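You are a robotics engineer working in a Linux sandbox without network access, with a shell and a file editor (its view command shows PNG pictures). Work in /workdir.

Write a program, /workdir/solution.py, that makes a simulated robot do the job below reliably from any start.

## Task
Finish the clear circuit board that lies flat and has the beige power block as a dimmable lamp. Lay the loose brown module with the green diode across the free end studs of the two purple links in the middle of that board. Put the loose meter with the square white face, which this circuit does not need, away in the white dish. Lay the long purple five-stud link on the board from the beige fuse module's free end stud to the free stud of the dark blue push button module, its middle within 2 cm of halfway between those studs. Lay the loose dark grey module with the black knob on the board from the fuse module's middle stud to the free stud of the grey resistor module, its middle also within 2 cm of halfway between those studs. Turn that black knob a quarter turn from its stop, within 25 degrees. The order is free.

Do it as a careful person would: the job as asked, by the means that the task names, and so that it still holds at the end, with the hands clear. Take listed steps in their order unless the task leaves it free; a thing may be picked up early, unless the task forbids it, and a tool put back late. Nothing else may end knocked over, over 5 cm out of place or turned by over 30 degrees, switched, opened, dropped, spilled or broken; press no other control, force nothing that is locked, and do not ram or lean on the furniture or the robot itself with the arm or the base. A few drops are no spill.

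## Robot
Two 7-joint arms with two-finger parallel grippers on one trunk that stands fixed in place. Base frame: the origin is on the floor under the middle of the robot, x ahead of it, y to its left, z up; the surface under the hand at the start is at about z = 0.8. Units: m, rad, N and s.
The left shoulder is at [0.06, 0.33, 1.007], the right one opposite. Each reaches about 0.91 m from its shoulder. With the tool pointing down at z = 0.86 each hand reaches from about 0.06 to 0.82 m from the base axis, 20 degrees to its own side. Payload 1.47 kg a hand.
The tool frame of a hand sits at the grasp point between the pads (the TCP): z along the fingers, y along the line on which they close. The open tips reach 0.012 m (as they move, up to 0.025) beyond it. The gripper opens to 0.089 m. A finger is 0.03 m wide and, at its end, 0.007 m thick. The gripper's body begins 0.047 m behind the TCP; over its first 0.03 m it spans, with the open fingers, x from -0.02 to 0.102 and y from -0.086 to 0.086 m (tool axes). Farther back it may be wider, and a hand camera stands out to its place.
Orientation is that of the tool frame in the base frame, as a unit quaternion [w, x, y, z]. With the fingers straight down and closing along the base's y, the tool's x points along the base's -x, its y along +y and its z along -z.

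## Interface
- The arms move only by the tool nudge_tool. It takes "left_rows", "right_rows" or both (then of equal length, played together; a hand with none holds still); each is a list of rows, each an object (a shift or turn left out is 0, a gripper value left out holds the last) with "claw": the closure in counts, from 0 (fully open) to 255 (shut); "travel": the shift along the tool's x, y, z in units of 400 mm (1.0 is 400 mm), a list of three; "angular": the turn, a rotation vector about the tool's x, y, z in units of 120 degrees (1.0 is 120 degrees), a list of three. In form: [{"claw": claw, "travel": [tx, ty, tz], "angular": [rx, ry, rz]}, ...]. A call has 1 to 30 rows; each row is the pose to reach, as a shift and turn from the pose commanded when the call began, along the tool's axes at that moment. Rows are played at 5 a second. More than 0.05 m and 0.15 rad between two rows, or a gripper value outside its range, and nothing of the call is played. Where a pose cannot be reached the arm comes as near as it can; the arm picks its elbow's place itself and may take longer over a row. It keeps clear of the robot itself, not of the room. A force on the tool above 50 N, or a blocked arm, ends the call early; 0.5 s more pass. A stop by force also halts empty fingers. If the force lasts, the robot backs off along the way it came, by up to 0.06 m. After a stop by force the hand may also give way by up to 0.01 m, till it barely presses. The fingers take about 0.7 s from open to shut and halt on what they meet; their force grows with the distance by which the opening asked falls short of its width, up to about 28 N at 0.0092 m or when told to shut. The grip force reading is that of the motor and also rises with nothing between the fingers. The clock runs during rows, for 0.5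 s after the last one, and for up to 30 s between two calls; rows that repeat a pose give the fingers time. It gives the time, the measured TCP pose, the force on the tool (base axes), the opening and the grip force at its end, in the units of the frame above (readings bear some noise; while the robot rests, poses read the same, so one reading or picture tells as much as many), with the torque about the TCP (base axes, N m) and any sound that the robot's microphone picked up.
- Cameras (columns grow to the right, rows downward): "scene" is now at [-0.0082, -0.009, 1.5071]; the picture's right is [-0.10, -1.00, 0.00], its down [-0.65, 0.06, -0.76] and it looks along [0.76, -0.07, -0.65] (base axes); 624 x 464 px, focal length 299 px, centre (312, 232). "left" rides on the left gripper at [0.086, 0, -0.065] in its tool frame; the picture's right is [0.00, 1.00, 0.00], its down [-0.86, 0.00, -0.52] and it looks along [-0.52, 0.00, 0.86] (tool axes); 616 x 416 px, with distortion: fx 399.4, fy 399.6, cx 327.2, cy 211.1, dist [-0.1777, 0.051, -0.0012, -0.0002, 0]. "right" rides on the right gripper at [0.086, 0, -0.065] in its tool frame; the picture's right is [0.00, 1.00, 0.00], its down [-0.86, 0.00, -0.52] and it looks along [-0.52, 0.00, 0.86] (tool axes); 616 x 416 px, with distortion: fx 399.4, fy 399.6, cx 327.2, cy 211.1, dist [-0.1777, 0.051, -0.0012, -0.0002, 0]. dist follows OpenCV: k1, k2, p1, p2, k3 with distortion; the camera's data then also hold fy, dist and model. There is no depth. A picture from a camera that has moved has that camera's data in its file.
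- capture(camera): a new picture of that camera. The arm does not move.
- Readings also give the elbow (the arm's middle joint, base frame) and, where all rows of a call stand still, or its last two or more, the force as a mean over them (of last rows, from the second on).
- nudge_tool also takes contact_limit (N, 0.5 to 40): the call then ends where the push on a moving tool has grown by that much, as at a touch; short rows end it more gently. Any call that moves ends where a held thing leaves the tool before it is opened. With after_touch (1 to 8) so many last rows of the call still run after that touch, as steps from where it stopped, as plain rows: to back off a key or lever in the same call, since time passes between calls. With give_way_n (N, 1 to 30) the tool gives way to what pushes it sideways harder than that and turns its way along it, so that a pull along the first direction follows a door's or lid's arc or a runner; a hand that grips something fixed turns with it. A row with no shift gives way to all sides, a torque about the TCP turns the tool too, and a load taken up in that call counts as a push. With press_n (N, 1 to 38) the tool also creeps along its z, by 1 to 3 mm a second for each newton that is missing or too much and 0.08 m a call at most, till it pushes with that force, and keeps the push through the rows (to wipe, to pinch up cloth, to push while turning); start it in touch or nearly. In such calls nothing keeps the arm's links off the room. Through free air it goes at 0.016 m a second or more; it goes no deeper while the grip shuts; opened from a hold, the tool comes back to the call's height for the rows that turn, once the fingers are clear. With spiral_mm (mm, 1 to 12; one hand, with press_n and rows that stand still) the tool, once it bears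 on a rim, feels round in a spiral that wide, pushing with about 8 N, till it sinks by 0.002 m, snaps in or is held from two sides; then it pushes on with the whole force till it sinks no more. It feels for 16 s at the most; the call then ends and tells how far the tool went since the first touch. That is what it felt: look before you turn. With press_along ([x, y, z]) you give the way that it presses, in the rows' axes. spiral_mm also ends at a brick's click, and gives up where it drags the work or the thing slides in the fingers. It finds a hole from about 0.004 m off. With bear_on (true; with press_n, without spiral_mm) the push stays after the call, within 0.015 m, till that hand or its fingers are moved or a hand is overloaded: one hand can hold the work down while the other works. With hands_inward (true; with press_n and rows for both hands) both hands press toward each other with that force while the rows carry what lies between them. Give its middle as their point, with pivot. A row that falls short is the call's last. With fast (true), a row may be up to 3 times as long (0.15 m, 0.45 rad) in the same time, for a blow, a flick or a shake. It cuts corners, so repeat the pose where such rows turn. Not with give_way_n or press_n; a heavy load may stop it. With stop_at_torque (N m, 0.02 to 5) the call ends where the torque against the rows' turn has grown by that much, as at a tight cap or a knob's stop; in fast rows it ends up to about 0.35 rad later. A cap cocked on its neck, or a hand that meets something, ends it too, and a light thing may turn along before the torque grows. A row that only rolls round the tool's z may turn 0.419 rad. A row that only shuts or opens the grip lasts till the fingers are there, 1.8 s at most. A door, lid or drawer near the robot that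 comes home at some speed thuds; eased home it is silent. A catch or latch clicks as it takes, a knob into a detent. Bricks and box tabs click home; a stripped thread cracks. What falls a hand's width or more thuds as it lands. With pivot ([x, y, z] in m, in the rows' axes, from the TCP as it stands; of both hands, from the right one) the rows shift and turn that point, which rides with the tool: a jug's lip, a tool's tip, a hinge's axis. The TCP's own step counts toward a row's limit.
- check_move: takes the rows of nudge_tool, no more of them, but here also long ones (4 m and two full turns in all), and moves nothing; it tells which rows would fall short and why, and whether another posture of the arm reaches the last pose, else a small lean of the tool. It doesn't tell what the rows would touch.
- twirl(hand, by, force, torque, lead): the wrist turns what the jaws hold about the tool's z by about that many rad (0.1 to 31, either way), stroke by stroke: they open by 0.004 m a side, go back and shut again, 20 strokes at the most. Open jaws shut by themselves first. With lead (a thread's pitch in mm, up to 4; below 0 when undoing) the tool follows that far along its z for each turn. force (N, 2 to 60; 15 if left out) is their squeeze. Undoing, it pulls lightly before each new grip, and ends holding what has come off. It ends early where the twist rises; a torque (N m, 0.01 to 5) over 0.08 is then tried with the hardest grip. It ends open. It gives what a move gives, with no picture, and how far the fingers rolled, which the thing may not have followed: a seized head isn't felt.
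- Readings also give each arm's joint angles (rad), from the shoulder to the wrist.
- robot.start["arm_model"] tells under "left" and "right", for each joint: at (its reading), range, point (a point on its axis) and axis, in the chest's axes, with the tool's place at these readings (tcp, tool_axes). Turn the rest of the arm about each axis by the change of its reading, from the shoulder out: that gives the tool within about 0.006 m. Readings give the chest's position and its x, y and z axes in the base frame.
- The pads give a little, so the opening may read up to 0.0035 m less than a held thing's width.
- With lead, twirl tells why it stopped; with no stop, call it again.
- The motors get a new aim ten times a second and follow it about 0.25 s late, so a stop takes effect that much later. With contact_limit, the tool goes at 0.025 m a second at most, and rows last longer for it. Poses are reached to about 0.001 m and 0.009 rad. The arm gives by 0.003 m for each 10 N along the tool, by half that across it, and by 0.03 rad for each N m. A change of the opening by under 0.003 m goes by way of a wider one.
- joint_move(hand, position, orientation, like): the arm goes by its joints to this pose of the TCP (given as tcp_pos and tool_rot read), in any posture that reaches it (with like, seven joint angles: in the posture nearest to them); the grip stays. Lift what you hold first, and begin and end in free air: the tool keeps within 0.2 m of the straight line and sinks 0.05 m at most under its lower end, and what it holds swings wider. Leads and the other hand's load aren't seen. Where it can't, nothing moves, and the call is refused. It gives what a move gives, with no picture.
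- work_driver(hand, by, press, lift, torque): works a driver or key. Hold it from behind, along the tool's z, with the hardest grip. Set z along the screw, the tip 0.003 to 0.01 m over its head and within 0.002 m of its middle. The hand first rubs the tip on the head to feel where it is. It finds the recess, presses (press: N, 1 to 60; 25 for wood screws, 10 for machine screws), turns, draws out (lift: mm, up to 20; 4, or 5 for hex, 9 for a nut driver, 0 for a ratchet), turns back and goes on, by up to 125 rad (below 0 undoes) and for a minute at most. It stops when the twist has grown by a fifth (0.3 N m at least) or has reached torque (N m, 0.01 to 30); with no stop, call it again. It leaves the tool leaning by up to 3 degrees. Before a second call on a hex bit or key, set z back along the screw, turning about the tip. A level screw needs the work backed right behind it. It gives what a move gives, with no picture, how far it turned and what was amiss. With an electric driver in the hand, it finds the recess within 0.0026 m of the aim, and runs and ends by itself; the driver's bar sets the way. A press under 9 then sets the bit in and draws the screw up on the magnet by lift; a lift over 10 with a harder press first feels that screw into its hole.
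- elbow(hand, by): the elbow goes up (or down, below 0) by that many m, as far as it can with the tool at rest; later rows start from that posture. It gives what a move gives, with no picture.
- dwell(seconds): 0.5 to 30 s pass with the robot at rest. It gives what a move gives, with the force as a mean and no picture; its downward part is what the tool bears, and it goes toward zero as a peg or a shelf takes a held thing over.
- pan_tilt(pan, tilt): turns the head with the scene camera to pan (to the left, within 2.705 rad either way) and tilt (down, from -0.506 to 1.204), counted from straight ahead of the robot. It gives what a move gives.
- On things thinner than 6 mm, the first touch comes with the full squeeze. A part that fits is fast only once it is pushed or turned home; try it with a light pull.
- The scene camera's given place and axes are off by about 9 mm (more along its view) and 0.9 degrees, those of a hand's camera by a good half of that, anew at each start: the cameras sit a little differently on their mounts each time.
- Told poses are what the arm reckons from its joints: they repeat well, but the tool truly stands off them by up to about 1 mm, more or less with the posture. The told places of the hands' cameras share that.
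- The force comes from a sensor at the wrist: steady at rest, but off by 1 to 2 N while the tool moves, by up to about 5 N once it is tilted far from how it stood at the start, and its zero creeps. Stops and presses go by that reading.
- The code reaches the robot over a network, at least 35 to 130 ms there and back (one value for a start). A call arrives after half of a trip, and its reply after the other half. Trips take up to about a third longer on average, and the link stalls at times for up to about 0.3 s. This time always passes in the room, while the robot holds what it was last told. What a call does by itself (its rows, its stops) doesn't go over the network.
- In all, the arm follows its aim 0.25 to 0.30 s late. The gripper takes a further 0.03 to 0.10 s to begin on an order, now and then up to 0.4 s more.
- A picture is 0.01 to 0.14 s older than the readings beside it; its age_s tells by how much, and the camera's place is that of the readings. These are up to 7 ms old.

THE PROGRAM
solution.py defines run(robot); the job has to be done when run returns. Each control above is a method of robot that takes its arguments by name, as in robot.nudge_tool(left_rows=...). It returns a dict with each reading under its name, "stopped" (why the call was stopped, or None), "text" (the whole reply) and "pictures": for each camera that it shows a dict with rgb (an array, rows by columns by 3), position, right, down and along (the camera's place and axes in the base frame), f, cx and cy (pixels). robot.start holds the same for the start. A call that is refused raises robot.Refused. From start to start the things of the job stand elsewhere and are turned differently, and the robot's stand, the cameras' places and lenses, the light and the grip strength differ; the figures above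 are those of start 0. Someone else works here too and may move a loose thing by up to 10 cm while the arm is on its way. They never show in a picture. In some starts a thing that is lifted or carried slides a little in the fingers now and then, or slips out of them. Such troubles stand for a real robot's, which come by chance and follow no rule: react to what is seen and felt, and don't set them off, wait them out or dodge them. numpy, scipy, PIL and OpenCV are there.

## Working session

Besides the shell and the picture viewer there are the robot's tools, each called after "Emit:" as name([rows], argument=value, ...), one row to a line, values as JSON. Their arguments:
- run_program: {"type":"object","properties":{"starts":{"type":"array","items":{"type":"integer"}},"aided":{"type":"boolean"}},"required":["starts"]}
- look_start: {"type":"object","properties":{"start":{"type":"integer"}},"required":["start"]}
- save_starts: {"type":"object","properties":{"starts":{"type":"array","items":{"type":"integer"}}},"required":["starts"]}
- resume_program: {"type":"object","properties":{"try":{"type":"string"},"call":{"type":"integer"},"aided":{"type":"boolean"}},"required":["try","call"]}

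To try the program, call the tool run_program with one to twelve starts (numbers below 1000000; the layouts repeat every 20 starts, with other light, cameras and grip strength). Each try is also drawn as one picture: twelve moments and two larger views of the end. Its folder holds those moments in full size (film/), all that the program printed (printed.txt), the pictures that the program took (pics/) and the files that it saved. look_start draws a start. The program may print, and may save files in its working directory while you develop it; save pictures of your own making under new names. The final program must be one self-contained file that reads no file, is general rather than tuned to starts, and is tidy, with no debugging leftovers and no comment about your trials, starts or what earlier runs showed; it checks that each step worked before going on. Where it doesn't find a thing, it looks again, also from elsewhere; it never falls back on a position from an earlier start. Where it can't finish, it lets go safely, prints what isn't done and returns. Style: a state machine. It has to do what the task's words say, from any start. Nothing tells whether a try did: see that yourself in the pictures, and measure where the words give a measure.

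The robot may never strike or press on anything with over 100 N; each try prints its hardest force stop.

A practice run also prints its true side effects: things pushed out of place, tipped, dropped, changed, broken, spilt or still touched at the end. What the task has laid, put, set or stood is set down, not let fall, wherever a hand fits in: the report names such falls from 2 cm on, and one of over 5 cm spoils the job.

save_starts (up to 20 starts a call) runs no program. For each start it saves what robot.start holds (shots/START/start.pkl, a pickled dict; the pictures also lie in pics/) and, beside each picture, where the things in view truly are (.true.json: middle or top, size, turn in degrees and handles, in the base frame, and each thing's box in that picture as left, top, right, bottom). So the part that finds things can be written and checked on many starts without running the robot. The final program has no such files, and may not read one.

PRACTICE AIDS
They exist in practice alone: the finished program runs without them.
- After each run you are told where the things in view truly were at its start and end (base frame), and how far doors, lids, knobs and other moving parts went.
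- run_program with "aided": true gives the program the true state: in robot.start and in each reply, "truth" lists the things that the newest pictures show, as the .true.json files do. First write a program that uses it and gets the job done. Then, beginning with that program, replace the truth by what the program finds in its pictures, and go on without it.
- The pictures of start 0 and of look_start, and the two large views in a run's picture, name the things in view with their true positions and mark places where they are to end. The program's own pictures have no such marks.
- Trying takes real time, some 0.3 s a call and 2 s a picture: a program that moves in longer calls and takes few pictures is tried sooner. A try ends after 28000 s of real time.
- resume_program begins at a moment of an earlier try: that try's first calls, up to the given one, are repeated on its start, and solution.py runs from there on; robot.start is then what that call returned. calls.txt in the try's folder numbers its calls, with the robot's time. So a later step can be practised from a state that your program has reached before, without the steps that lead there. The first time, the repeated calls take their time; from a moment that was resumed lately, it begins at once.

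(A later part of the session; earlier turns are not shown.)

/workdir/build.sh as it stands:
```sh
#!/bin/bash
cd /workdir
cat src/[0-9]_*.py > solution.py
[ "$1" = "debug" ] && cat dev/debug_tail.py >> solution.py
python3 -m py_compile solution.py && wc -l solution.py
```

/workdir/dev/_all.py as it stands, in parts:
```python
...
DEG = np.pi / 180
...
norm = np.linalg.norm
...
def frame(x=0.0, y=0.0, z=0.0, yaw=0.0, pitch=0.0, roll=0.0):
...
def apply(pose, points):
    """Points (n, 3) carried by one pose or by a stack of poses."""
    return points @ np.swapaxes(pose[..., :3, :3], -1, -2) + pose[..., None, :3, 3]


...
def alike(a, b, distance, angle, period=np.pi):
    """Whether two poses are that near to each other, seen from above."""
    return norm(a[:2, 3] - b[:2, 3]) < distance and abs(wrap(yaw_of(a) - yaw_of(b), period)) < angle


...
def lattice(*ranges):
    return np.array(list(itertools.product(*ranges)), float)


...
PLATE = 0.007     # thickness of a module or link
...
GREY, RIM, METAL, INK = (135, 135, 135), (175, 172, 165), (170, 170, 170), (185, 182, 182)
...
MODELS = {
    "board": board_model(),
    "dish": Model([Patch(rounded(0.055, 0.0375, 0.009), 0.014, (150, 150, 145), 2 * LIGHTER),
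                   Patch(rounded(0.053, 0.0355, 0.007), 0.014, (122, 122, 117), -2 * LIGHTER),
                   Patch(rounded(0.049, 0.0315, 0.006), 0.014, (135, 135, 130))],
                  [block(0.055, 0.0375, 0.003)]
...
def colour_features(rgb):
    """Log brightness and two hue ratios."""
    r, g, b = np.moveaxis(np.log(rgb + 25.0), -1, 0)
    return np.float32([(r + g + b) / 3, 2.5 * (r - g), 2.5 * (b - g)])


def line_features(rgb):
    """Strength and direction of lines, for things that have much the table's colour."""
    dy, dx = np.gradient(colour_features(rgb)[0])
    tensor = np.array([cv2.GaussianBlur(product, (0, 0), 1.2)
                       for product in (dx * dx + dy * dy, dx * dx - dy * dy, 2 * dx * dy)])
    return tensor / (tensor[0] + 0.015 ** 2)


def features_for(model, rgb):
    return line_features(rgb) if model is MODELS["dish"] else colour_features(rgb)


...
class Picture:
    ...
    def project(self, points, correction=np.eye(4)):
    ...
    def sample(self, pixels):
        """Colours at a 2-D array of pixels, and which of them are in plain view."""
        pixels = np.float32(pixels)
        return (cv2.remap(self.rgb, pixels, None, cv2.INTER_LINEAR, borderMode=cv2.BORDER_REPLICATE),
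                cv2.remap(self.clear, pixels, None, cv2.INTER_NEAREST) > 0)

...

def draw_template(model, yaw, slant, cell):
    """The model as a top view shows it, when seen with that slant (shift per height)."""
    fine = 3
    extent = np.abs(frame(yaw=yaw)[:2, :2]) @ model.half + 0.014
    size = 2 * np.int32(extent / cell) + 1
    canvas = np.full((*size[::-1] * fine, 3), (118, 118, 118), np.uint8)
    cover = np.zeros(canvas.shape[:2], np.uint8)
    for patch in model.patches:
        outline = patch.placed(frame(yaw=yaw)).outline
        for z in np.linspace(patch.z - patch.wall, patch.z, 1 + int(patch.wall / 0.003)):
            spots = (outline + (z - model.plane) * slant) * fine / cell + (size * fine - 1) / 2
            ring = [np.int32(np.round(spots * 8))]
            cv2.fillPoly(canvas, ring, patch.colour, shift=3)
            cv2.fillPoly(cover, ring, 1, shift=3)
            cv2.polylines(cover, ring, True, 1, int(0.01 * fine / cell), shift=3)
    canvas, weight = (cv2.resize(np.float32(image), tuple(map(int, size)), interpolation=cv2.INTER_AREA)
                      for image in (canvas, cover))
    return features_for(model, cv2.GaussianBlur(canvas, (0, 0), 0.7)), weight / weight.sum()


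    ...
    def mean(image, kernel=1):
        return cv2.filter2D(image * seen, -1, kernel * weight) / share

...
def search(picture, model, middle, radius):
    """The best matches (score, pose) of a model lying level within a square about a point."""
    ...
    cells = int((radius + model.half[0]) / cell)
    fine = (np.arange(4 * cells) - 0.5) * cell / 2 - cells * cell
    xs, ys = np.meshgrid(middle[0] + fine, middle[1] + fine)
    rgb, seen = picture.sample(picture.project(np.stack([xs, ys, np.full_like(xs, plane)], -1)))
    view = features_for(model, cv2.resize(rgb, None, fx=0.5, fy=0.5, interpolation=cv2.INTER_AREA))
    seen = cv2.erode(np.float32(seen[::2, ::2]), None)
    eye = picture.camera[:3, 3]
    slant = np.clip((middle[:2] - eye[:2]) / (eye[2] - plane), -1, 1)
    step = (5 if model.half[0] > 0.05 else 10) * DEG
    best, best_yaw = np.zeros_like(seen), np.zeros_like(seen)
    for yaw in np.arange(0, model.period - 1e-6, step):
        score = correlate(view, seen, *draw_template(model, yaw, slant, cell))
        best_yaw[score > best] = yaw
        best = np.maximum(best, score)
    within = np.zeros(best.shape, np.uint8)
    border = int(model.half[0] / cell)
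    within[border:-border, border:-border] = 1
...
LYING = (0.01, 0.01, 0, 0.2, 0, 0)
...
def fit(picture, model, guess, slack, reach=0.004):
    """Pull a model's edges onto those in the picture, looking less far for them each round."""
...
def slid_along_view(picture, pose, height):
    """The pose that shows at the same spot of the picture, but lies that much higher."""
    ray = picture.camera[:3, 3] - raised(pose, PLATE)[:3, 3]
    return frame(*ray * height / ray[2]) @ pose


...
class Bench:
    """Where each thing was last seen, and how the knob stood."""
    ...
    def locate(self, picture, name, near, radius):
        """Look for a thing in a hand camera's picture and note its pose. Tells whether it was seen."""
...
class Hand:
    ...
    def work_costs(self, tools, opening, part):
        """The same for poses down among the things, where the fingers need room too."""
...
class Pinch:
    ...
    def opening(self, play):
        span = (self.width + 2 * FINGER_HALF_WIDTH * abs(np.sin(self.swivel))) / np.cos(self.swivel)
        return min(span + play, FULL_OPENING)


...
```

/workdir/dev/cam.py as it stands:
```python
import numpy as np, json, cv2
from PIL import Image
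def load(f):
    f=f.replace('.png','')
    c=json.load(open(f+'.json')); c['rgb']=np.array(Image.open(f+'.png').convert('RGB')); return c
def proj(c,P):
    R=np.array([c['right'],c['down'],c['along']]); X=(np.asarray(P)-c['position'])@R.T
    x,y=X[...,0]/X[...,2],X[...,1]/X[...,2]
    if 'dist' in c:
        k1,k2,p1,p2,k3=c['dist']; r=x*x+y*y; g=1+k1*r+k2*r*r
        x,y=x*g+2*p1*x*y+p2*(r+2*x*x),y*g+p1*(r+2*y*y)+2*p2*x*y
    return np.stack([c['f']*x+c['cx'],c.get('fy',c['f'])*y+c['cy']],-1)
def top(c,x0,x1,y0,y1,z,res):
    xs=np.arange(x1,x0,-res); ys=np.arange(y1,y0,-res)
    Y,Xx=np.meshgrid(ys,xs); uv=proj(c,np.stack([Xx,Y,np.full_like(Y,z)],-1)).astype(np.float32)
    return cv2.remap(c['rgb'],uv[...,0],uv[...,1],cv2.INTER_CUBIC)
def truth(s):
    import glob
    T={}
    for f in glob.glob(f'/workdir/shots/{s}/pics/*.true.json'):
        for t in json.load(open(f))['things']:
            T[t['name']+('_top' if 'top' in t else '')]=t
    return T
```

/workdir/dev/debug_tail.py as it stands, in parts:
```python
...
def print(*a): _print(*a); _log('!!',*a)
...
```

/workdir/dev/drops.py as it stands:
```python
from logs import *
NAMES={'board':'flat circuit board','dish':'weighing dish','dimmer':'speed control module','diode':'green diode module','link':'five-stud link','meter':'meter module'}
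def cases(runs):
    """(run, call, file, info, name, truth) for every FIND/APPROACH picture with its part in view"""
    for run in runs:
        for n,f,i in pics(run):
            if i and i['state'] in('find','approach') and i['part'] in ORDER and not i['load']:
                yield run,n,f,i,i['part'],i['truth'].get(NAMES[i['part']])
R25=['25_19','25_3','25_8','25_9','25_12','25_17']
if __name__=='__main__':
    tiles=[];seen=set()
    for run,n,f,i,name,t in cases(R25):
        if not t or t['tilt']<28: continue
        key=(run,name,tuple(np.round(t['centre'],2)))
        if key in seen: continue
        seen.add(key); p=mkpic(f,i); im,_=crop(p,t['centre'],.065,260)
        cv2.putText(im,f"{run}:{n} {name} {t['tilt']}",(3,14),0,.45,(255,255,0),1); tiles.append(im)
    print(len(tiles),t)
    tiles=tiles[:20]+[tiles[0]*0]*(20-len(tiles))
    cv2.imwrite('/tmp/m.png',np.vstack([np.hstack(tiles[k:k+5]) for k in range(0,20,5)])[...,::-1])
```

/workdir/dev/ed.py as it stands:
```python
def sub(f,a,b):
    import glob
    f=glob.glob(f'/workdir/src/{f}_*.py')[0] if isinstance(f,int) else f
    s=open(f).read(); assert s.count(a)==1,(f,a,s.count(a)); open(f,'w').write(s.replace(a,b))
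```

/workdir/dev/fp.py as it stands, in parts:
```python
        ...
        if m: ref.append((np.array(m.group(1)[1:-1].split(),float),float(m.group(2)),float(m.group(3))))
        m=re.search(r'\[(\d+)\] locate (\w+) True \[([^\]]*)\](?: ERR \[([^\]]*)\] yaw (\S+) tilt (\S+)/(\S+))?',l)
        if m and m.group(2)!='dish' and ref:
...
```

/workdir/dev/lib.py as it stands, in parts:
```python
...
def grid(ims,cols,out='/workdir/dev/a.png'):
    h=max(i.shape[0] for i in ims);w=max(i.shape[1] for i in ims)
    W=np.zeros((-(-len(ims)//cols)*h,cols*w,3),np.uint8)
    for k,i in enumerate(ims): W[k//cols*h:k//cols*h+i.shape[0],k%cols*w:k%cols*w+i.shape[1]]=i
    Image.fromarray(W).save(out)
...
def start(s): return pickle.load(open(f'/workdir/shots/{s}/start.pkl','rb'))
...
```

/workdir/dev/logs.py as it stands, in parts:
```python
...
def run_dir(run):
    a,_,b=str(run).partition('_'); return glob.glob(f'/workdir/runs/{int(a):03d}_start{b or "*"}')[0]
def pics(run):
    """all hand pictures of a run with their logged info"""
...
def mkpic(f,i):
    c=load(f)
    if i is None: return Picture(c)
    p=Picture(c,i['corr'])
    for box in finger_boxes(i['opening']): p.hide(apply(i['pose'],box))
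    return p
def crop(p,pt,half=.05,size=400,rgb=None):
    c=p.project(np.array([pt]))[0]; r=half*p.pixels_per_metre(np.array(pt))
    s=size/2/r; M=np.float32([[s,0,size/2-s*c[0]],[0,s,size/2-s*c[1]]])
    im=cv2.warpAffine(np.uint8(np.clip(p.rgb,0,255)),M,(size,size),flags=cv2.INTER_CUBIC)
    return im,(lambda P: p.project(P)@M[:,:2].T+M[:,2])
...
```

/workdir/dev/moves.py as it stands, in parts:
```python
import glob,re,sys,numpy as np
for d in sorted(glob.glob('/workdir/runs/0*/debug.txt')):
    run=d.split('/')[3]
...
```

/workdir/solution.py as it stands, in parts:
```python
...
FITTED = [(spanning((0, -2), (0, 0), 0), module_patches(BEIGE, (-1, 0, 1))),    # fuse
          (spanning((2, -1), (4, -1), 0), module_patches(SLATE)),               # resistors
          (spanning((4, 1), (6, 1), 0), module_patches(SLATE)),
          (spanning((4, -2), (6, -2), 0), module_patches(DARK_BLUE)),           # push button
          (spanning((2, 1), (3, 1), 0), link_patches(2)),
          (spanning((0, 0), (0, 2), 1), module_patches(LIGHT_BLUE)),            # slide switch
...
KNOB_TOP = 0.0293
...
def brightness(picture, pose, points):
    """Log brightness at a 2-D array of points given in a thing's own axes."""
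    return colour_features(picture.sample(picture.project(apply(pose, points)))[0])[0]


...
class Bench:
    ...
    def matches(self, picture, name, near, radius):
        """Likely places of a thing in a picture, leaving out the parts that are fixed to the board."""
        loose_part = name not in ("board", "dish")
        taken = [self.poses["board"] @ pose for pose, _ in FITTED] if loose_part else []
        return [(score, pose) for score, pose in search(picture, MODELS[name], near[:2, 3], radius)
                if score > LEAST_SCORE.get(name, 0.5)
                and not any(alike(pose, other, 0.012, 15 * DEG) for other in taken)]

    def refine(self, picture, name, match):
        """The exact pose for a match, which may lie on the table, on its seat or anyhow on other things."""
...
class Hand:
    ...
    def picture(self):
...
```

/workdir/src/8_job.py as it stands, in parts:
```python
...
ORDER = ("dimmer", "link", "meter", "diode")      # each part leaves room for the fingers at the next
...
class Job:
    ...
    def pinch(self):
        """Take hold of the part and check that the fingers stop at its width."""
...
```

```bash
cd /workdir/dev && python3 - <<'E'
from ed import sub
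sub(2,'''    return [lattice(across, side * (opening / 2 + np.array([0, thickness])), tip - np.array(span))
''','''    return [lattice(across, side * (opening / 2 + np.array([0, thickness])), tip - np.linspace(*span, 1 + samples // 2))
''')
sub(5,'''        self.knob = None

''','''        self.knob = None
        self.tried_grips = []

''')
sub(5,'"""Where each thing was last seen, and how the knob stood."""','"""Where each thing was last seen, how the knob stood, and where the fingers have gone down."""')
sub(7,'''        costs = costs[worth] + hand.work_costs(bench.poses[name] @ swivel @ tools, pinch.opening(play), name)
''','''        picking = bench.poses[name] @ swivel @ tools
        repeats = sum(norm(picking[:, :3, 3] - spot, axis=1) < 0.003 for spot in bench.tried_grips)
        costs = costs[worth] + repeats + hand.work_costs(picking, pinch.opening(play), name)
''')
sub(8,'''        goal = pose @ pick.tool
''','''        goal = pose @ pick.tool
        self.bench.tried_grips.append(goal[:3, 3])
''')
E
cat > label.py <<'E'
from drops import *
def yellow(p,P):
    out=[]
    for s in (-1,1):
        xs,ys=np.meshgrid(s*np.linspace(.009,.019,21),np.linspace(-.002,.002,9))
        f=colour_features(p.sample(p.project(apply(P,np.stack([xs,ys,xs*0+PLATE],-1))))[0])
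        out.append([f[0].mean(),f[0].std(),f[2].mean()])
    return np.array(out)
rows=[]
runs=R25+[d.split('/')[-1].replace('_start','_') for d in sorted(glob.glob('/workdir/runs/02[678]*'))]
for run in runs:
    d=run_dir(run); import re
    got={int(m.group(1)):np.array(m.group(2).split(),float) for m in re.finditer(r'\[(\d+)\] locate link True \[([^\]]*)\]',open(d+'/debug.txt').read())}
    for r,n,f,i,name,t in cases([run]):
        if name!='link' or n not in got: continue
        v=got[n]; P=frame(*v[:3]/1000,*v[3:]*DEG)
        if t and norm(np.array(t['centre'][:2])-P[:2,3])>.008: continue
        y=yellow(mkpic(f,i),P); rows.append((t['tilt'] if t else 0,*np.abs(y[0]-y[1]),P[2,3]))
R=np.array(rows)
for nm,m in (('up',R[:,0]<40),('flip',R[:,0]>120)):
    print(nm,m.sum()); print(np.percentile(R[m][:,1:4],[0,2,10,50,90,100],axis=0).T.round(2))
E
python3 label.py
```

```text
up 179
[[0.   0.02 0.1  0.21 0.37 0.7 ]
 [0.   0.02 0.06 0.1  0.14 0.2 ]
 [0.   0.55 0.61 0.8  1.27 1.31]]
flip 23
[[0.   0.   0.01 0.08 0.39 0.89]
 [0.   0.   0.   0.02 0.15 0.37]
 [0.   0.   0.01 0.05 0.12 0.81]]
```

```bash
cd /workdir/dev && python3 - <<'E'
from ed import sub
sub(3,'''def brightness(picture, pose, points):
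    """Log brightness at a 2-D array of points given in a thing's own axes."""
    return colour_features(picture.sample(picture.project(apply(pose, points)))[0])[0]
''','''def features_at(picture, pose, points):
    """Colour features at a 2-D array of points given in a thing's own axes."""
    return colour_features(picture.sample(picture.project(apply(pose, points)))[0])


def shows_label(picture, pose):
    """Whether the link lies face up: its yellow label is on one side of its middle stud."""
    label = lattice(np.linspace(0.009, 0.019, 21), np.linspace(-0.002, 0.002, 9), [PLATE])
    blueness = features_at(picture, pose, np.array([label, label * (-1, 1, 1)]))[2]
    return np.ptp(blueness.mean(axis=1)) > 0.3
''')
sub(3,'brightness(picture, way, ink[None]).sum())','features_at(picture, way, ink[None])[0].sum())')
sub(3,'view = brightness(picture, pose, np.stack([xs, ys, np.full_like(xs, KNOB_TOP)], -1))','view = features_at(picture, pose, np.stack([xs, ys, np.full_like(xs, KNOB_TOP)], -1))[0]')
sub(5,'''        self.tried_grips = []
''','''        self.link_face_up = True
        self.tried_grips = []
''')
sub(5,'''            self.knob = angle
''','''            self.knob = angle
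        if name == "link":
            self.link_face_up = shows_label(picture, pose)
''')
sub(5,'''        found = [(score, self.refine(picture, name, match))
                 for score, match in self.matches(picture, name, near, radius)]
        merit, pose = max(((score + sighting.support * sighting.visible, sighting.pose) for score, sighting in found),
                          key=lambda item: item[0], default=(0, None))
        if merit < LEAST_MERIT.get(name, 1.22):
            return False
''','''        pose, best = None, LEAST_MERIT[name]
        for score, match in self.matches(picture, name, near, radius):
            sighting = self.refine(picture, name, match)
            if (merit := score + sighting.support * sighting.visible) > best:
                pose, best = sighting.pose, merit
        if pose is None:
            return False
''')
sub(5,'''LEAST_SCORE = {"board": 0.35, "dish": 0.68}     # of a match with the template; 0.5 for a part
LEAST_MERIT = {"board": 0.7, "dish": 0.68}      # of that plus the share of edges found; 1.22 for a part
''','''BASES = ("board", "dish")
PARTS = ("dimmer", "link", "meter", "diode")      # in this order, each leaves room for the fingers at the next
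LEAST_SCORE = {"board": 0.35, "dish": 0.68, **dict.fromkeys(PARTS, 0.5)}     # of a match with the template
LEAST_MERIT = {"board": 0.7, "dish": 0.9, **dict.fromkeys(PARTS, 1.22)}      # of that plus the share of edges found
''')
sub(5,'''        loose_part = name not in ("board", "dish")
        taken = [self.poses["board"] @ pose for pose, _ in FITTED] if loose_part else []
''','''        taken = [self.poses["board"] @ pose for pose, _ in FITTED] if name in PARTS else []
''')
sub(5,'LEAST_SCORE.get(name, 0.5)','LEAST_SCORE[name]')
sub(5,'if name in ("board", "dish") or self.is_bare','if name in BASES or self.is_bare')
sub(8,'''ORDER = ("dimmer", "link", "meter", "diode")      # each part leaves room for the fingers at the next
''','')
sub(8,'for name in ("board", "dish", *ORDER):','for name in BASES + PARTS:')
sub(8,'''        print("Not done''','''        undone += [] if self.bench.link_face_up else ["the link lies face down"]
        print("Not done''')
E
sed -i 's/\bORDER\b/PARTS/g' ../src/8_job.py debug_tail.py drops.py t9.py; cd .. && ./build.sh && (python3 -m pyflakes solution.py || true); awk 'length>120{print FILENAME":"FNR": "length}' src/*.py; python3 - <<'E'
import ast,re
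s=open('/workdir/solution.py').read(); t=ast.parse(s)
names=set()
for n in ast.walk(t):
    if isinstance(n,(ast.FunctionDef,ast.ClassDef)): names.add(n.name)
for n in t.body:
    if isinstance(n,ast.Assign):
        for x in ast.walk(n.targets[0]):
            if isinstance(x,ast.Name): names.add(x.id)
    if isinstance(n,(ast.Import,ast.ImportFrom)): names|={a.asname or a.name for a in n.names}
print([n for n in names if len(re.findall(r'\b'+n+r'\b',s))<2])
E
```

```text
1484 solution.py
['grasp', 'recover', 'finish', 'find', 'carry', 'turn_knob', 'GREY', 'choose', 'align', 'plan', 'survey', 'set_down', 'approach']
python3.13: No module named pyflakes
```

```bash
cd /workdir && cd dev && python3 - <<'E'
from ed import sub
sub(2,'GREY, RIM, METAL, INK = (135, 135, 135), (175,','TABLE_GREY, RIM, METAL, INK = (118, 118, 118), (175,')
sub(3,'3), (118, 118, 118), np.uint8)','3), TABLE_GREY, np.uint8)')
sub(2,'''FINGER_HALF_WIDTH = 0.015
FULL_OPENING = 0.089
''','')
sub(2,'''def tip_reach(opening):
''','''# ---------------------------------------------------------------- the gripper's shape

FINGER_HALF_WIDTH = 0.015
FULL_OPENING = 0.089


def tip_reach(opening):
''')
E
cd .. && ./build.sh && sed -n 1,135p src/8_job.py
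```

```text
1488 solution.py
# ---------------------------------------------------------------- the state machine

HEAD_TURNS = ((-0.1, 0.85), (-0.5, 0.95), (0.4, 0.85))
LOOKOUTS = [frame(x, y) for x, y in ((-0.25, -0.15), (-0.25, -0.35), (0, -0.25), (0, 0), (0, 0.22), (-0.22, 0.15))]
CALIBRATION_SPINS = DEG * np.array([-80, 0, 80])
POISE = 0.008          # height of a part over its place for the last look
MOST_TRIES, MOST_STEPS = 16, 400


class State(Enum):
    START = auto()
    SURVEY = auto()
    CHOOSE = auto()
    FIND = auto()
    PLAN = auto()
    APPROACH = auto()
    TURN_KNOB = auto()
    SWIVEL = auto()
    GRASP = auto()
    CARRY = auto()
    ALIGN = auto()
    SET_DOWN = auto()
    RECOVER = auto()
    FINISH = auto()
    DONE = auto()


class Job:
    """Each state is the method of its name; it does one step, checks it and gives the next state."""

    def __init__(self, robot):
        self.robot = robot
        self.bench = Bench()
        self.hands = [Hand(robot, name, self.bench) for name in HANDS]
        for hand, other in zip(self.hands, self.hands[::-1]):
            (centres,), radii = other.arm.balls(other.rest_angles)
            hand.others = centres, radii
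        self.hand = self.hands[0]       # the hand at work; the other one rests
        self.scene = None               # the head camera's picture, till something is moved
        self.unsure = {*PARTS, "dish"}  # things that need a look
        self.tries = Counter()
        self.calibrated = self.inspected = False
        self.part = self.pick = self.goal = None
        self.going_home = self.twisting = False

    def run(self):
        state = State.START
        for step in itertools.count():
            if state is State.DONE:
                return self.report()
            if step >= MOST_STEPS:
                state = State.FINISH
            try:
                state = getattr(self, state.name.lower())()
            except (Setback, self.robot.Refused) as trouble:
                print(f"{state.name}: {trouble}")
                state = State.DONE if state is State.FINISH else State.RECOVER

    # -- states

    def start(self):
        for hand in self.hands:
            hand.swing_to(hand.rest_pose, hand.rest_angles[0])
        return State.SURVEY

    def survey(self):
        """Find the board, and use it to learn how each hand's camera sits on its mount."""
        for hint in self.hints("board", frame(0.6)):
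            self.bench.poses["board"] = hint
            if all(self.calibrate(hand) for hand in self.hands):
                self.calibrated = True
                return State.CHOOSE
        raise Setback("the board is not to be seen")

    def choose(self):
        """Look at what is in doubt, then take the next part; one that gives trouble waits for the others."""
        for name in BASES + PARTS:
            if name in self.unsure and self.tries[name] < MOST_TRIES:
                self.part = name
                return State.FIND
        for name in sorted(PARTS, key=lambda part: self.tries[part] >= MOST_TRIES // 2):
            known = self.unsure.isdisjoint((name, base_of(name)))
            if known and not self.is_finished(name) and self.tries[name] < MOST_TRIES:
                self.part, self.inspected = name, False
                return State.PLAN
        if self.inspected:
            return State.FINISH
        self.inspected = True
        self.unsure.update(set(PARTS) - {self.part})
        return State.CHOOSE

    def find(self):
        for place, view, radius in self.places_to_look(self.part):
            if self.look_at(place, view) and self.bench.locate(self.hand.picture(), self.part, place, radius):
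                self.unsure.discard(self.part)
                return State.CHOOSE
        self.tries[self.part] += MOST_TRIES // 2
        raise Setback(f"the {self.part} is not to be seen")

    def plan(self):
        """Choose the hand and grip. The knob is turned first, while its module lies firm on the table."""
        bench, name = self.bench, self.part
        self.tries[name] += 1
        self.twisting = name == "dimmer" and not bench.knob_is_set()
        self.going_home = not self.twisting
        self.pick = plan_knob(self.hands, bench) if self.twisting else plan_pick(self.hands, bench, name, True)
        if self.pick is None:
            self.going_home = self.twisting = False
            self.pick = plan_pick(self.hands, bench, name, False)
        if self.pick is None:
            raise Setback(f"no hand can get a grip on the {name}")
        return State.APPROACH

    def approach(self):
        """Bring the open fingers over the part and see whether it still lies there."""
        hand = self.use(self.pick.hand)
        before = self.bench.poses[self.part]
        self.scene = None
        hand.open_to(self.pick.opening + 0.012)
        hand.travel(raised(before @ self.pick.tool, HOVER))
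        if not self.bench.locate(hand.picture(), self.part, before, 0.06):
            return State.FIND
        if not alike(before, self.bench.poses[self.part], 0.005, 6 * DEG, MODELS[self.part].period):
            return State.CHOOSE
        self.bench.poses[self.part] = facing(self.bench.poses[self.part], before)
        if self.twisting:
            return State.TURN_KNOB
        return State.SWIVEL if self.pick.swivel else State.GRASP

    def turn_knob(self):
        """Twist the knob, bearing lightly on it so that its module doesn't turn along."""
        hand = self.hand
        if self.bench.knob is None:
            raise Setback("the knob's pointer is not to be seen")
        if self.bench.knob_is_set():
```

```bash
cd /workdir/dev && python3 - <<'E'
from lib import *
P=np.array([[*start(s)['left_tcp_pos'],*start(s)['right_tcp_pos'],*start(s)['chest position'],*start(s)['head pan, tilt']] for s in range(40)])
print(P.min(0).round(2)); print(P.max(0).round(2))
E
grep -c "refus" ../runs/02[678]*/calls.txt | awk -F: '$2>0' | head; head -5 ../runs/028_start834824/calls.txt | cut -c1-200; grep -h "matches board" ../runs/02[678]*/debug.txt | sed 's/.*board \[(//' | awk -F, '{print $1}' | sort -n | awk '{a[NR]=$1}END{print NR,a[1],a[2],a[3],a[int(NR*.1)],a[int(NR/2)]}'; grep -l "calibrate .* False" ../runs/02[678]*/debug.txt; grep -h "locate .* False$" ../runs/02[678]*/debug.txt | awk '{print $3}' | sort | uniq -c
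```

```text
[ 0.36  0.    1.05  0.31 -0.37  1.08 -0.   -0.    1.01 -0.46  0.7 ]
[ 0.5   0.66  1.18  0.44 -0.16  1.18  0.    0.    1.01  0.22  1.09]
1 3.7 s joint_move
2 7.3 s joint_move
3 8.3 s nudge_tool
4 9.5 s pan_tilt
5 9.6 s capture
224 0.41 0.42 0.42 0.47 0.54
     16 dimmer
      2 dish
```

```bash
cd /workdir/dev && for f in $(grep -l "locate dimmer False" ../runs/02[678]*/debug.txt); do echo $f | cut -d/ -f3; grep -B4 "locate dimmer False" $f | grep -E "^==|matches dimmer|refine dimmer|False$" | sed 's/  */ /g' | cut -c1-100 | tr '\n' '|'; echo; done
```

```text
026_start44
== find dimmer call 123 t=176.6 cpu=31| matches dimmer []| [126] locate dimmer False|== find dimmer call 218 t=309.2 cpu=44| matches dimmer []| [220] locate dimmer False|
027_start42
== approach dimmer call 56 t=102.8 cpu=38| matches dimmer [(0.68, 0.426, -0.17, 30), (0.54, 0.443, -0.11, 100)]| refine dimmer [ 430.5 -168.7 800. 26.1 0. 0. ] sup 0.30 vis 1.00| refine dimmer [ 441.5 -110.1 800. 99.7 0. 0. ] sup 0.00 vis 1.00| [62] locate dimmer False|== find dimmer call 62 t=110.4 cpu=38| matches dimmer [(0.56, 0.359, -0.111, 110)]| refine dimmer [ 359.3 -111.8 802.6 108.6 0.7 -0.3] sup 0.10 vis 1.00| [65] locate dimmer False|
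027_start45
 refine dimmer [ 399.7 -110.7 800. 6.7 0. 0. ] sup 0.32 vis 0.70| refine dimmer [ 380.2 -113. 800. 6.8 0. 0. ] sup 0.29 vis 0.50| refine dimmer [442.5 -58.7 800. 109.9 0. 0. ] sup 0.00 vis 1.00| refine dimmer [ 413.2 -109.8 800. 93.7 0. 0. ] sup 0.03 vis 1.00| [63] locate dimmer False|
027_start47
== approach dimmer call 62 t=104.6 cpu=36| matches dimmer [(0.7, 0.56, -0.106, 160), (0.51, 0.608, -0.168, 70)]| refine dimmer [ 560.1 -106.8 800. 159.7 0. 0. ] sup 0.17 vis 1.00| refine dimmer [ 610.1 -168.7 800. 69. 0. 0. ] sup 0.01 vis 1.00| [68] locate dimmer False|== find dimmer call 68 t=111.3 cpu=36| matches dimmer []| [71] locate dimmer False| matches dimmer [(0.71, 0.554, -0.072, 10), (0.57, 0.407, -0.072, 90), (0.51, 0.408, -0.087, 90)]| refine dimmer [553.4 -70.4 800. 10.4 0. 0. ] sup 0.41 vis 1.00| refine dimmer [407.2 -71.6 800. 90.5 0. 0. ] sup 0.45 vis 0.61| refine dimmer [407.4 -89.8 800. 90.5 0. 0. ] sup 0.47 vis 0.84| [74] locate dimmer False|
027_start56
 matches dimmer [(0.57, 0.443, -0.06, 110), (0.51, 0.364, -0.078, 40), (0.51, 0.454, -0.12, 40)]| refine dimmer [444.8 -59.7 800. 110.5 0. 0. ] sup 0.00 vis 1.00| refine dimmer [375.7 -76.3 813.2 41.8 -1.1 0.3] sup 0.08 vis 0.68| refine dimmer [ 455.6 -120.1 800. 33.4 0. 0. ] sup 0.28 vis 1.00| [62] locate dimmer False| matches dimmer [(0.7, 0.448, -0.128, 60), (0.54, 0.46, -0.117, 100), (0.53, 0.358, -0.029, 140)]| refine dimmer [ 446.1 -127.1 800. 56.7 0. 0. ] sup 0.19 vis 1.00| refine dimmer [ 458. -117.7 800. 98.1 0. 0. ] sup 0.06 vis 1.00| refine dimmer [361.5 -29.7 807.2 136.9 4.2 -0.5] sup 0.09 vis 1.00| [65] locate dimmer False|== turn_knob dimmer call 73 t=116.8 cpu=41| matches dimmer [(0.7, 0.446, -0.127, 120)]| refine dimmer [ 445.7 -125.9 800. 121.8 0. 0. ] sup 0.14 vis 1.00| [81] locate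 dimmer False|
028_start376951
== find dimmer call 202 t=307.8 cpu=49| matches dimmer []| [204] locate dimmer False| matches dimmer [(0.53, 0.779, -0.034, 90)]| refine dimmer [779.6 -35.2 801. 90.7 -1. 1.4] sup 0.47 vis 1.00| [207] locate dimmer False| matches dimmer [(0.69, 0.667, -0.065, 0), (0.68, 0.777, -0.418, 90), (0.57, 0.809, -0.421, 50), (0.| matches dimmer []| [225] locate dimmer False| matches dimmer [(0.68, 0.829, -0.386, 90), (0.67, 0.679, -0.065, 0), (0.54, 0.387, -0.297, 90), (0.| matches dimmer []| [243] locate dimmer False|
028_start556786
== find dimmer call 244 t=365.4 cpu=57| matches dimmer [(0.53, 0.65, 0.023, 150)]| refine dimmer [657.3 18.5 813. 152.8 0. 0. ] sup 0.26 vis 1.00| [246] locate dimmer False|
```

```bash
cd /workdir/dev && python3 - <<'E'
from logs import *
ims=[]
for run,n,pt in (('27_56',65,(.446,-.127)),('27_56',81,(.446,-.127)),('27_47',74,(.553,-.07)),('27_42',62,(.426,-.17)),('26_44',126,(.70,-.079)),('28_376951',204,(.65,-.079)),('28_376951',225,(.65,-.079)),('28_556786',246,(.65,.021))):
    for k,f,i in pics(run):
        if k==n:
            im,_=crop(mkpic(f,i),(*pt,.81),.07,300); cv2.putText(im,f'{run}:{n}',(3,14),0,.5,(255,255,0),1); ims.append(im)
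grid(ims,4)
E
```

```text
(no output)
```

View /workdir/dev/a.png

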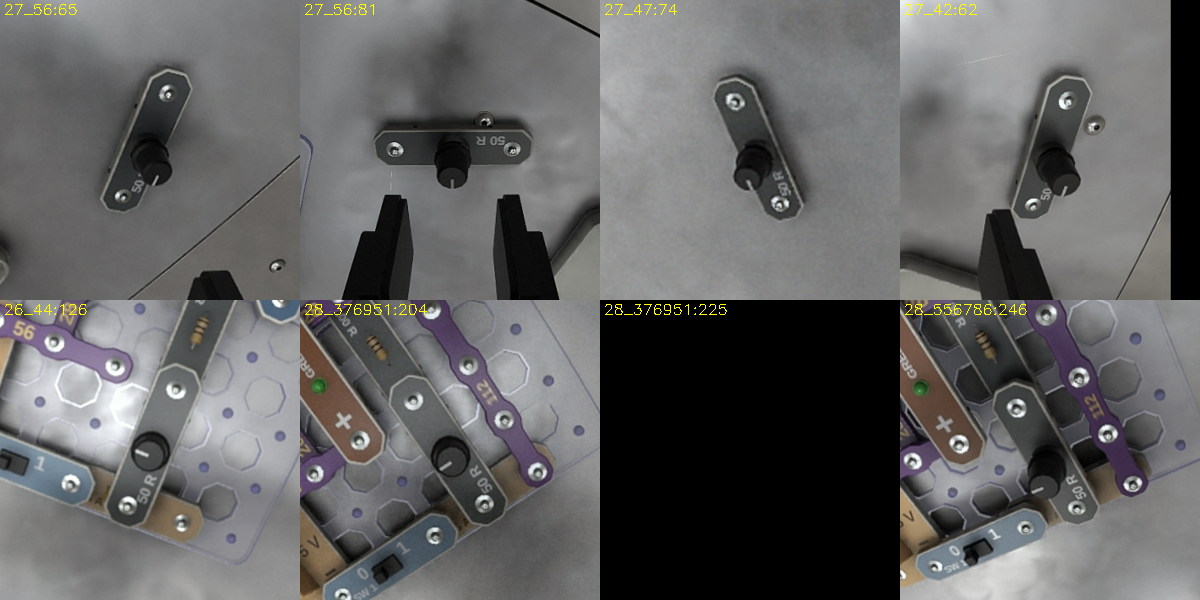

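```bash
cd /workdir/dev && nproc && cat > bench.py <<'E'
from logs import *
import re,os
from multiprocessing import Pool
cv2.setNumThreads(1)
def collect():
    out=[]; rng=np.random.default_rng(1)
    for d in sorted(glob.glob('/workdir/runs/0*')):
        run=d.split('/')[-1]; k=int(run[:3])
        if not (k in (15,16,17,26,27,28) or k>31): continue
        run=run.replace('_start','_'); txt=open(d+'/debug.txt').read()
        got=[(int(m.group(1)),m.group(2),np.array(m.group(3).split(),float)) for m in re.finditer(r'\[(\d+)\] locate (\w+) True \[([^\]]*)\]',txt)]
        for n,f,i in pics(run):
            if not i or i['load'] or i['part'] not in PARTS or i['state'] not in('find','approach','turn_knob'): continue
            nxt=[v for c,nm,v in got if nm==i['part'] and c>=n]
            if not nxt: continue
            P=frame(*nxt[0][:3]/1000,*nxt[0][3:]*DEG)
            s=fit(mkpic(f,i),MODELS[i['part']],P,LYING)
            if s.visible<.9 or s.support<.6: continue
            off=rng.uniform(-.045,.045,2)*(rng.random()<.5)
            out.append((run,n,f,i,s.pose,off))
    return out
def one(c):
    run,n,f,i,P,off=c; name=i['part']; p=mkpic(f,i); b=S.Bench(); b.poses=dict(i['poses'])
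    if off.any(): b.poses[name]=frame(*off)@P
    else: b.poses[name]=P@frame(*np.random.default_rng(n).uniform(-.003,.003,2))
    log=[]; old=b.refine; ms=[]; oldm=b.matches
    def rf(*a): r=old(*a); log.append(r); return r
    def mm(*a): r=oldm(*a); ms.extend(r); return r
    b.refine=rf; b.matches=mm; t=time.process_time()
    ok=b.locate(p,name,b.poses[name],.08)
    good=[(m[0],r.support*r.visible) for m,r in zip(ms,log) if alike(r.pose,P,.004,.1)]
    bad=[m[0]+r.support*r.visible for m,r in zip(ms,log) if not alike(r.pose,P,.008,.2)]
    return name,P[2,3]>.805,ok and alike(b.poses[name],P,.004,.1),max(good,default=(0,0),key=sum),max(bad,default=0),time.process_time()-t
def evaluate(names=PARTS,show=0):
    C=[c for c in pickle.load(open('/tmp/bench.pkl','rb')) if c[3]['part'] in names]
    with Pool(os.cpu_count()) as p: R=p.map(one,C)
    for name in names:
        for up in (0,1):
            r=[x for x in R if x[0]==name and x[1]==up]
            if r: print(name,'up' if up else 'table',len(r),'miss',sum(not x[2] for x in r),'score',np.percentile([x[3][0] for x in r],[0,3,10,50]).round(2),'merit',np.percentile([sum(x[3]) for x in r],[0,3,10,50]).round(2),'false',np.percentile([x[4] for x in r],[90,100]).round(2),'t',round(np.mean([x[5] for x in r]),2))
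    if show: print([(c[0],c[1],c[3]['part'],bool(c[5].any())) for c,x in zip(C,R) if not x[2]][:show])
if __name__=='__main__':
    pickle.dump(collect(),open('/tmp/bench.pkl','wb')); evaluate()
E
export OMP_NUM_THREADS=1 OPENBLAS_NUM_THREADS=1; time python3 bench.py
```

```text
2
dimmer table 216 miss 9 score [0.   0.   0.71 0.81] merit [0.   0.   1.64 1.76] false [1.01 1.26] t 0.99
dimmer up 99 miss 7 score [0.   0.   0.53 0.59] merit [0.   0.   1.47 1.53] false [0.66 0.93] t 0.93
link table 105 miss 0 score [0.73 0.74 0.77 0.86] merit [1.37 1.38 1.42 1.78] false [1.47 1.53] t 1.23
link up 96 miss 0 score [0.68 0.69 0.7  0.75] merit [1.5  1.52 1.54 1.64] false [1.41 1.45] t 1.63
meter table 196 miss 0 score [0.57 0.62 0.66 0.75] merit [1.39 1.46 1.54 1.69] false [0.  0.9] t 0.39
meter up 4 miss 2 score [0.   0.   0.   0.34] merit [0.   0.   0.   0.77] false [1.07 1.07] t 0.75
diode table 102 miss 0 score [0.75 0.77 0.79 0.84] merit [1.68 1.72 1.76 1.82] false [1.16 1.33] t 0.82
diode up 48 miss 0 score [0.7  0.71 0.72 0.76] merit [1.64 1.68 1.69 1.73] false [1.12 1.16] t 1.35
real	8m5.064s
user	14m59.089s
sys	0m8.443s
```

```bash
cd /workdir/dev && cat > b2.py <<'E'
from bench import *
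C=[c for c in pickle.load(open('/tmp/bench.pkl','rb')) if c[3]['part']=='dimmer']
rows=[]
tiles=[]
for c in C[::26]:
    run,n,f,i,P,off=c; p=mkpic(f,i)
    def col(pts): return p.sample(p.project(apply(P,np.array([pts]))))[0].mean(axis=(0,1)).round().astype(int).tolist()
    print(run,n,round(P[2,3],3),'plate',col([(x,y,PLATE) for x in(-.033,.033,-.024,.024) for y in(-.0055,.0055)]),'knob',col([(0.004,0.002,KNOB_TOP),(-.004,0.002,KNOB_TOP),(-.003,-.003,KNOB_TOP)]),'around',col([(x,y,0) for x in(-.03,.03) for y in(-.022,.022)]))
E
python3 b2.py
```

```text
015_4 51 0.8 plate [75, 77, 77] knob [47, 47, 46] around [139, 140, 140]
016_2 178 0.811 plate [58, 59, 58] knob [35, 34, 33] around [76, 70, 80]
017_12 46 0.8 plate [100, 102, 103] knob [65, 65, 64] around [190, 191, 194]
017_17 67 0.8 plate [60, 62, 62] knob [32, 32, 32] around [117, 117, 118]
017_27 97 0.813 plate [69, 71, 71] knob [49, 50, 50] around [110, 105, 111]
026_46 99 0.813 plate [46, 48, 48] knob [24, 24, 23] around [81, 76, 85]
027_42 43 0.8 plate [61, 62, 62] knob [38, 37, 36] around [120, 120, 120]
027_47 109 0.8 plate [62, 63, 62] knob [37, 36, 35] around [131, 130, 131]
027_52 97 0.813 plate [67, 69, 68] knob [49, 49, 48] around [103, 99, 104]
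027_57 67 0.8 plate [71, 72, 72] knob [39, 38, 37] around [134, 134, 134]
028_654159 61 0.8 plate [57, 59, 60] knob [35, 34, 34] around [132, 131, 131]
028_778820 75 0.8 plate [54, 56, 55] knob [38, 37, 35] around [138, 137, 137]
028_989230 89 0.8 plate [61, 63, 63] knob [36, 35, 34] around [132, 132, 132]
```

```bash
cd /workdir/dev && cat > b2.py <<'E'
from bench import *
import dataclasses
C=[c for c in pickle.load(open('/tmp/bench.pkl','rb')) if c[3]['part']=='dimmer']
def one2(c):
    run,n,f,i,P,off=c; p=mkpic(f,i); T=slid_along_view(p,P,.8-P[2,3])
    m=S.search(p,S.MODELS['dimmer'],P[:2,3]+off,.08)
    return P[2,3]>.805,max([s for s,q in m if alike(q,T,.009,13*DEG)],default=0),max([s for s,q in m if not alike(q,T,.012,20*DEG)],default=0)
def ev(tag,C=C):
    with Pool(2) as p: R=np.array(p.map(one2,C))
    print(tag,*[f"{'up' if u else 'table'} lost {(R[R[:,0]==u,1]==0).sum()} true {np.percentile(R[R[:,0]==u,1],[3,10,50]).round(2)} false {np.percentile(R[R[:,0]==u,2],[50,100]).round(2)}" for u in (0,1)],flush=True); return R
if __name__=='__main__':
    R=ev('base')
    hard=[c for k,(c,r) in enumerate(zip(C,R)) if r[1]<(.53 if r[0] else .72) or k%8==0]; pickle.dump(hard,open('/tmp/hard.pkl','wb')); print(len(hard))
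    ev('base',hard)
    pt=S.MODELS['dimmer'].patches
    for kc in (42,52):
        pt[-1].colour=(kc,)*3; ev(f'knob{kc}',hard)
    for rim in (140,118):
        pt[0].colour=(rim,)*3; ev(f'knob52 rim{rim}',hard)
    pt[-1].colour=(42,)*3; pt[1].colour=(58,60,60); ev('knob42 rim118 plate58',hard)
    pt[0].colour=(145,)*3; ev('knob42 rim145 plate58',hard)
E
export OMP_NUM_THREADS=1 OPENBLAS_NUM_THREADS=1; time python3 b2.py
```

```text
base table lost 8 true [0.   0.71 0.81] false [0.58 0.73] up lost 3 true [0.45 0.53 0.59] false [0.46 0.62]
72
base table lost 8 true [0.   0.   0.71] false [0.55 0.71] up lost 3 true [0.   0.14 0.57] false [0.47 0.62]
knob42 table lost 5 true [0.   0.44 0.69] false [0.51 0.67] up lost 1 true [0.26 0.47 0.54] false [0.44 0.59]
knob52 table lost 2 true [0.24 0.61 0.67] false [0.48 0.64] up lost 1 true [0.32 0.46 0.52] false [0.43 0.56]
knob52 rim140 table lost 2 true [0.24 0.61 0.67] false [0.48 0.64] up lost 2 true [0.   0.46 0.51] false [0.44 0.56]
knob52 rim118 table lost 3 true [0.   0.6  0.68] false [0.48 0.64] up lost 2 true [0.   0.46 0.51] false [0.44 0.56]
knob42 rim118 plate58 table lost 4 true [0.   0.62 0.7 ] false [0.49 0.65] up lost 5 true [0.   0.   0.52] false [0.47 0.57]
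knob42 rim145 plate58 table lost 5 true [0.   0.43 0.69] false [0.5  0.65] up lost 5 true [0.   0.   0.51] false [0.48 0.58]
real	1m50.983s
user	3m28.975s
sys	0m4.796s
```

```bash
cd /workdir/dev && cat > b3.py <<'E'
from b2 import *
import inspect
hard=pickle.load(open('/tmp/hard.pkl','rb'))
SRC={n:inspect.getsource(getattr(S,n)) for n in('search','draw_template','features_for')}
def variant(tag,*subs):
    for n,s in SRC.items():
        for a,b in subs: s=s.replace(a,b)
        exec(s,S.__dict__)
    ev(tag,hard)
step=('(5 if model.half[0] > 0.05 else 10)','5')
wide=('int(0.01 * fine / cell)','int(0.02 * fine / cell)')
def lines(w): return ('else colour_features(rgb)',f'else np.r_[colour_features(rgb), {w} * line_features(rgb)[1:]]')
variant('step5',step); variant('wide',wide)
for w in (.15,.3): variant(f'lines{w}',lines(w))
variant('lines.3 step5',lines(.3),step)
S.MODELS['dimmer'].patches[-1].colour=(42,)*3
variant('lines.3 knob42',lines(.3))
E
export OMP_NUM_THREADS=1 OPENBLAS_NUM_THREADS=1; time python3 b3.py
```

```text
step5 table lost 7 true [0.   0.   0.73] false [0.54 0.71] up lost 3 true [0.   0.14 0.57] false [0.48 0.62]
wide table lost 0 true [0.68 0.69 0.73] false [0.51 0.72] up lost 1 true [0.26 0.4  0.46] false [0.43 0.56]
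lines0.15 table lost 0 true [0.65 0.67 0.72] false [0.49 0.65] up lost 0 true [0.49 0.51 0.58] false [0.44 0.55]
lines0.3 table lost 0 true [0.67 0.68 0.74] false [0.44 0.6 ] up lost 0 true [0.53 0.55 0.59] false [0.47 0.56]
lines.3 step5 table lost 0 true [0.68 0.69 0.76] false [0.44 0.62] up lost 0 true [0.53 0.55 0.59] false [0.47 0.56]
lines.3 knob42 table lost 0 true [0.66 0.67 0.73] false [0.44 0.57] up lost 0 true [0.52 0.54 0.58] false [0.47 0.57]
real	1m24.048s
user	2m40.177s
sys	0m2.758s
```

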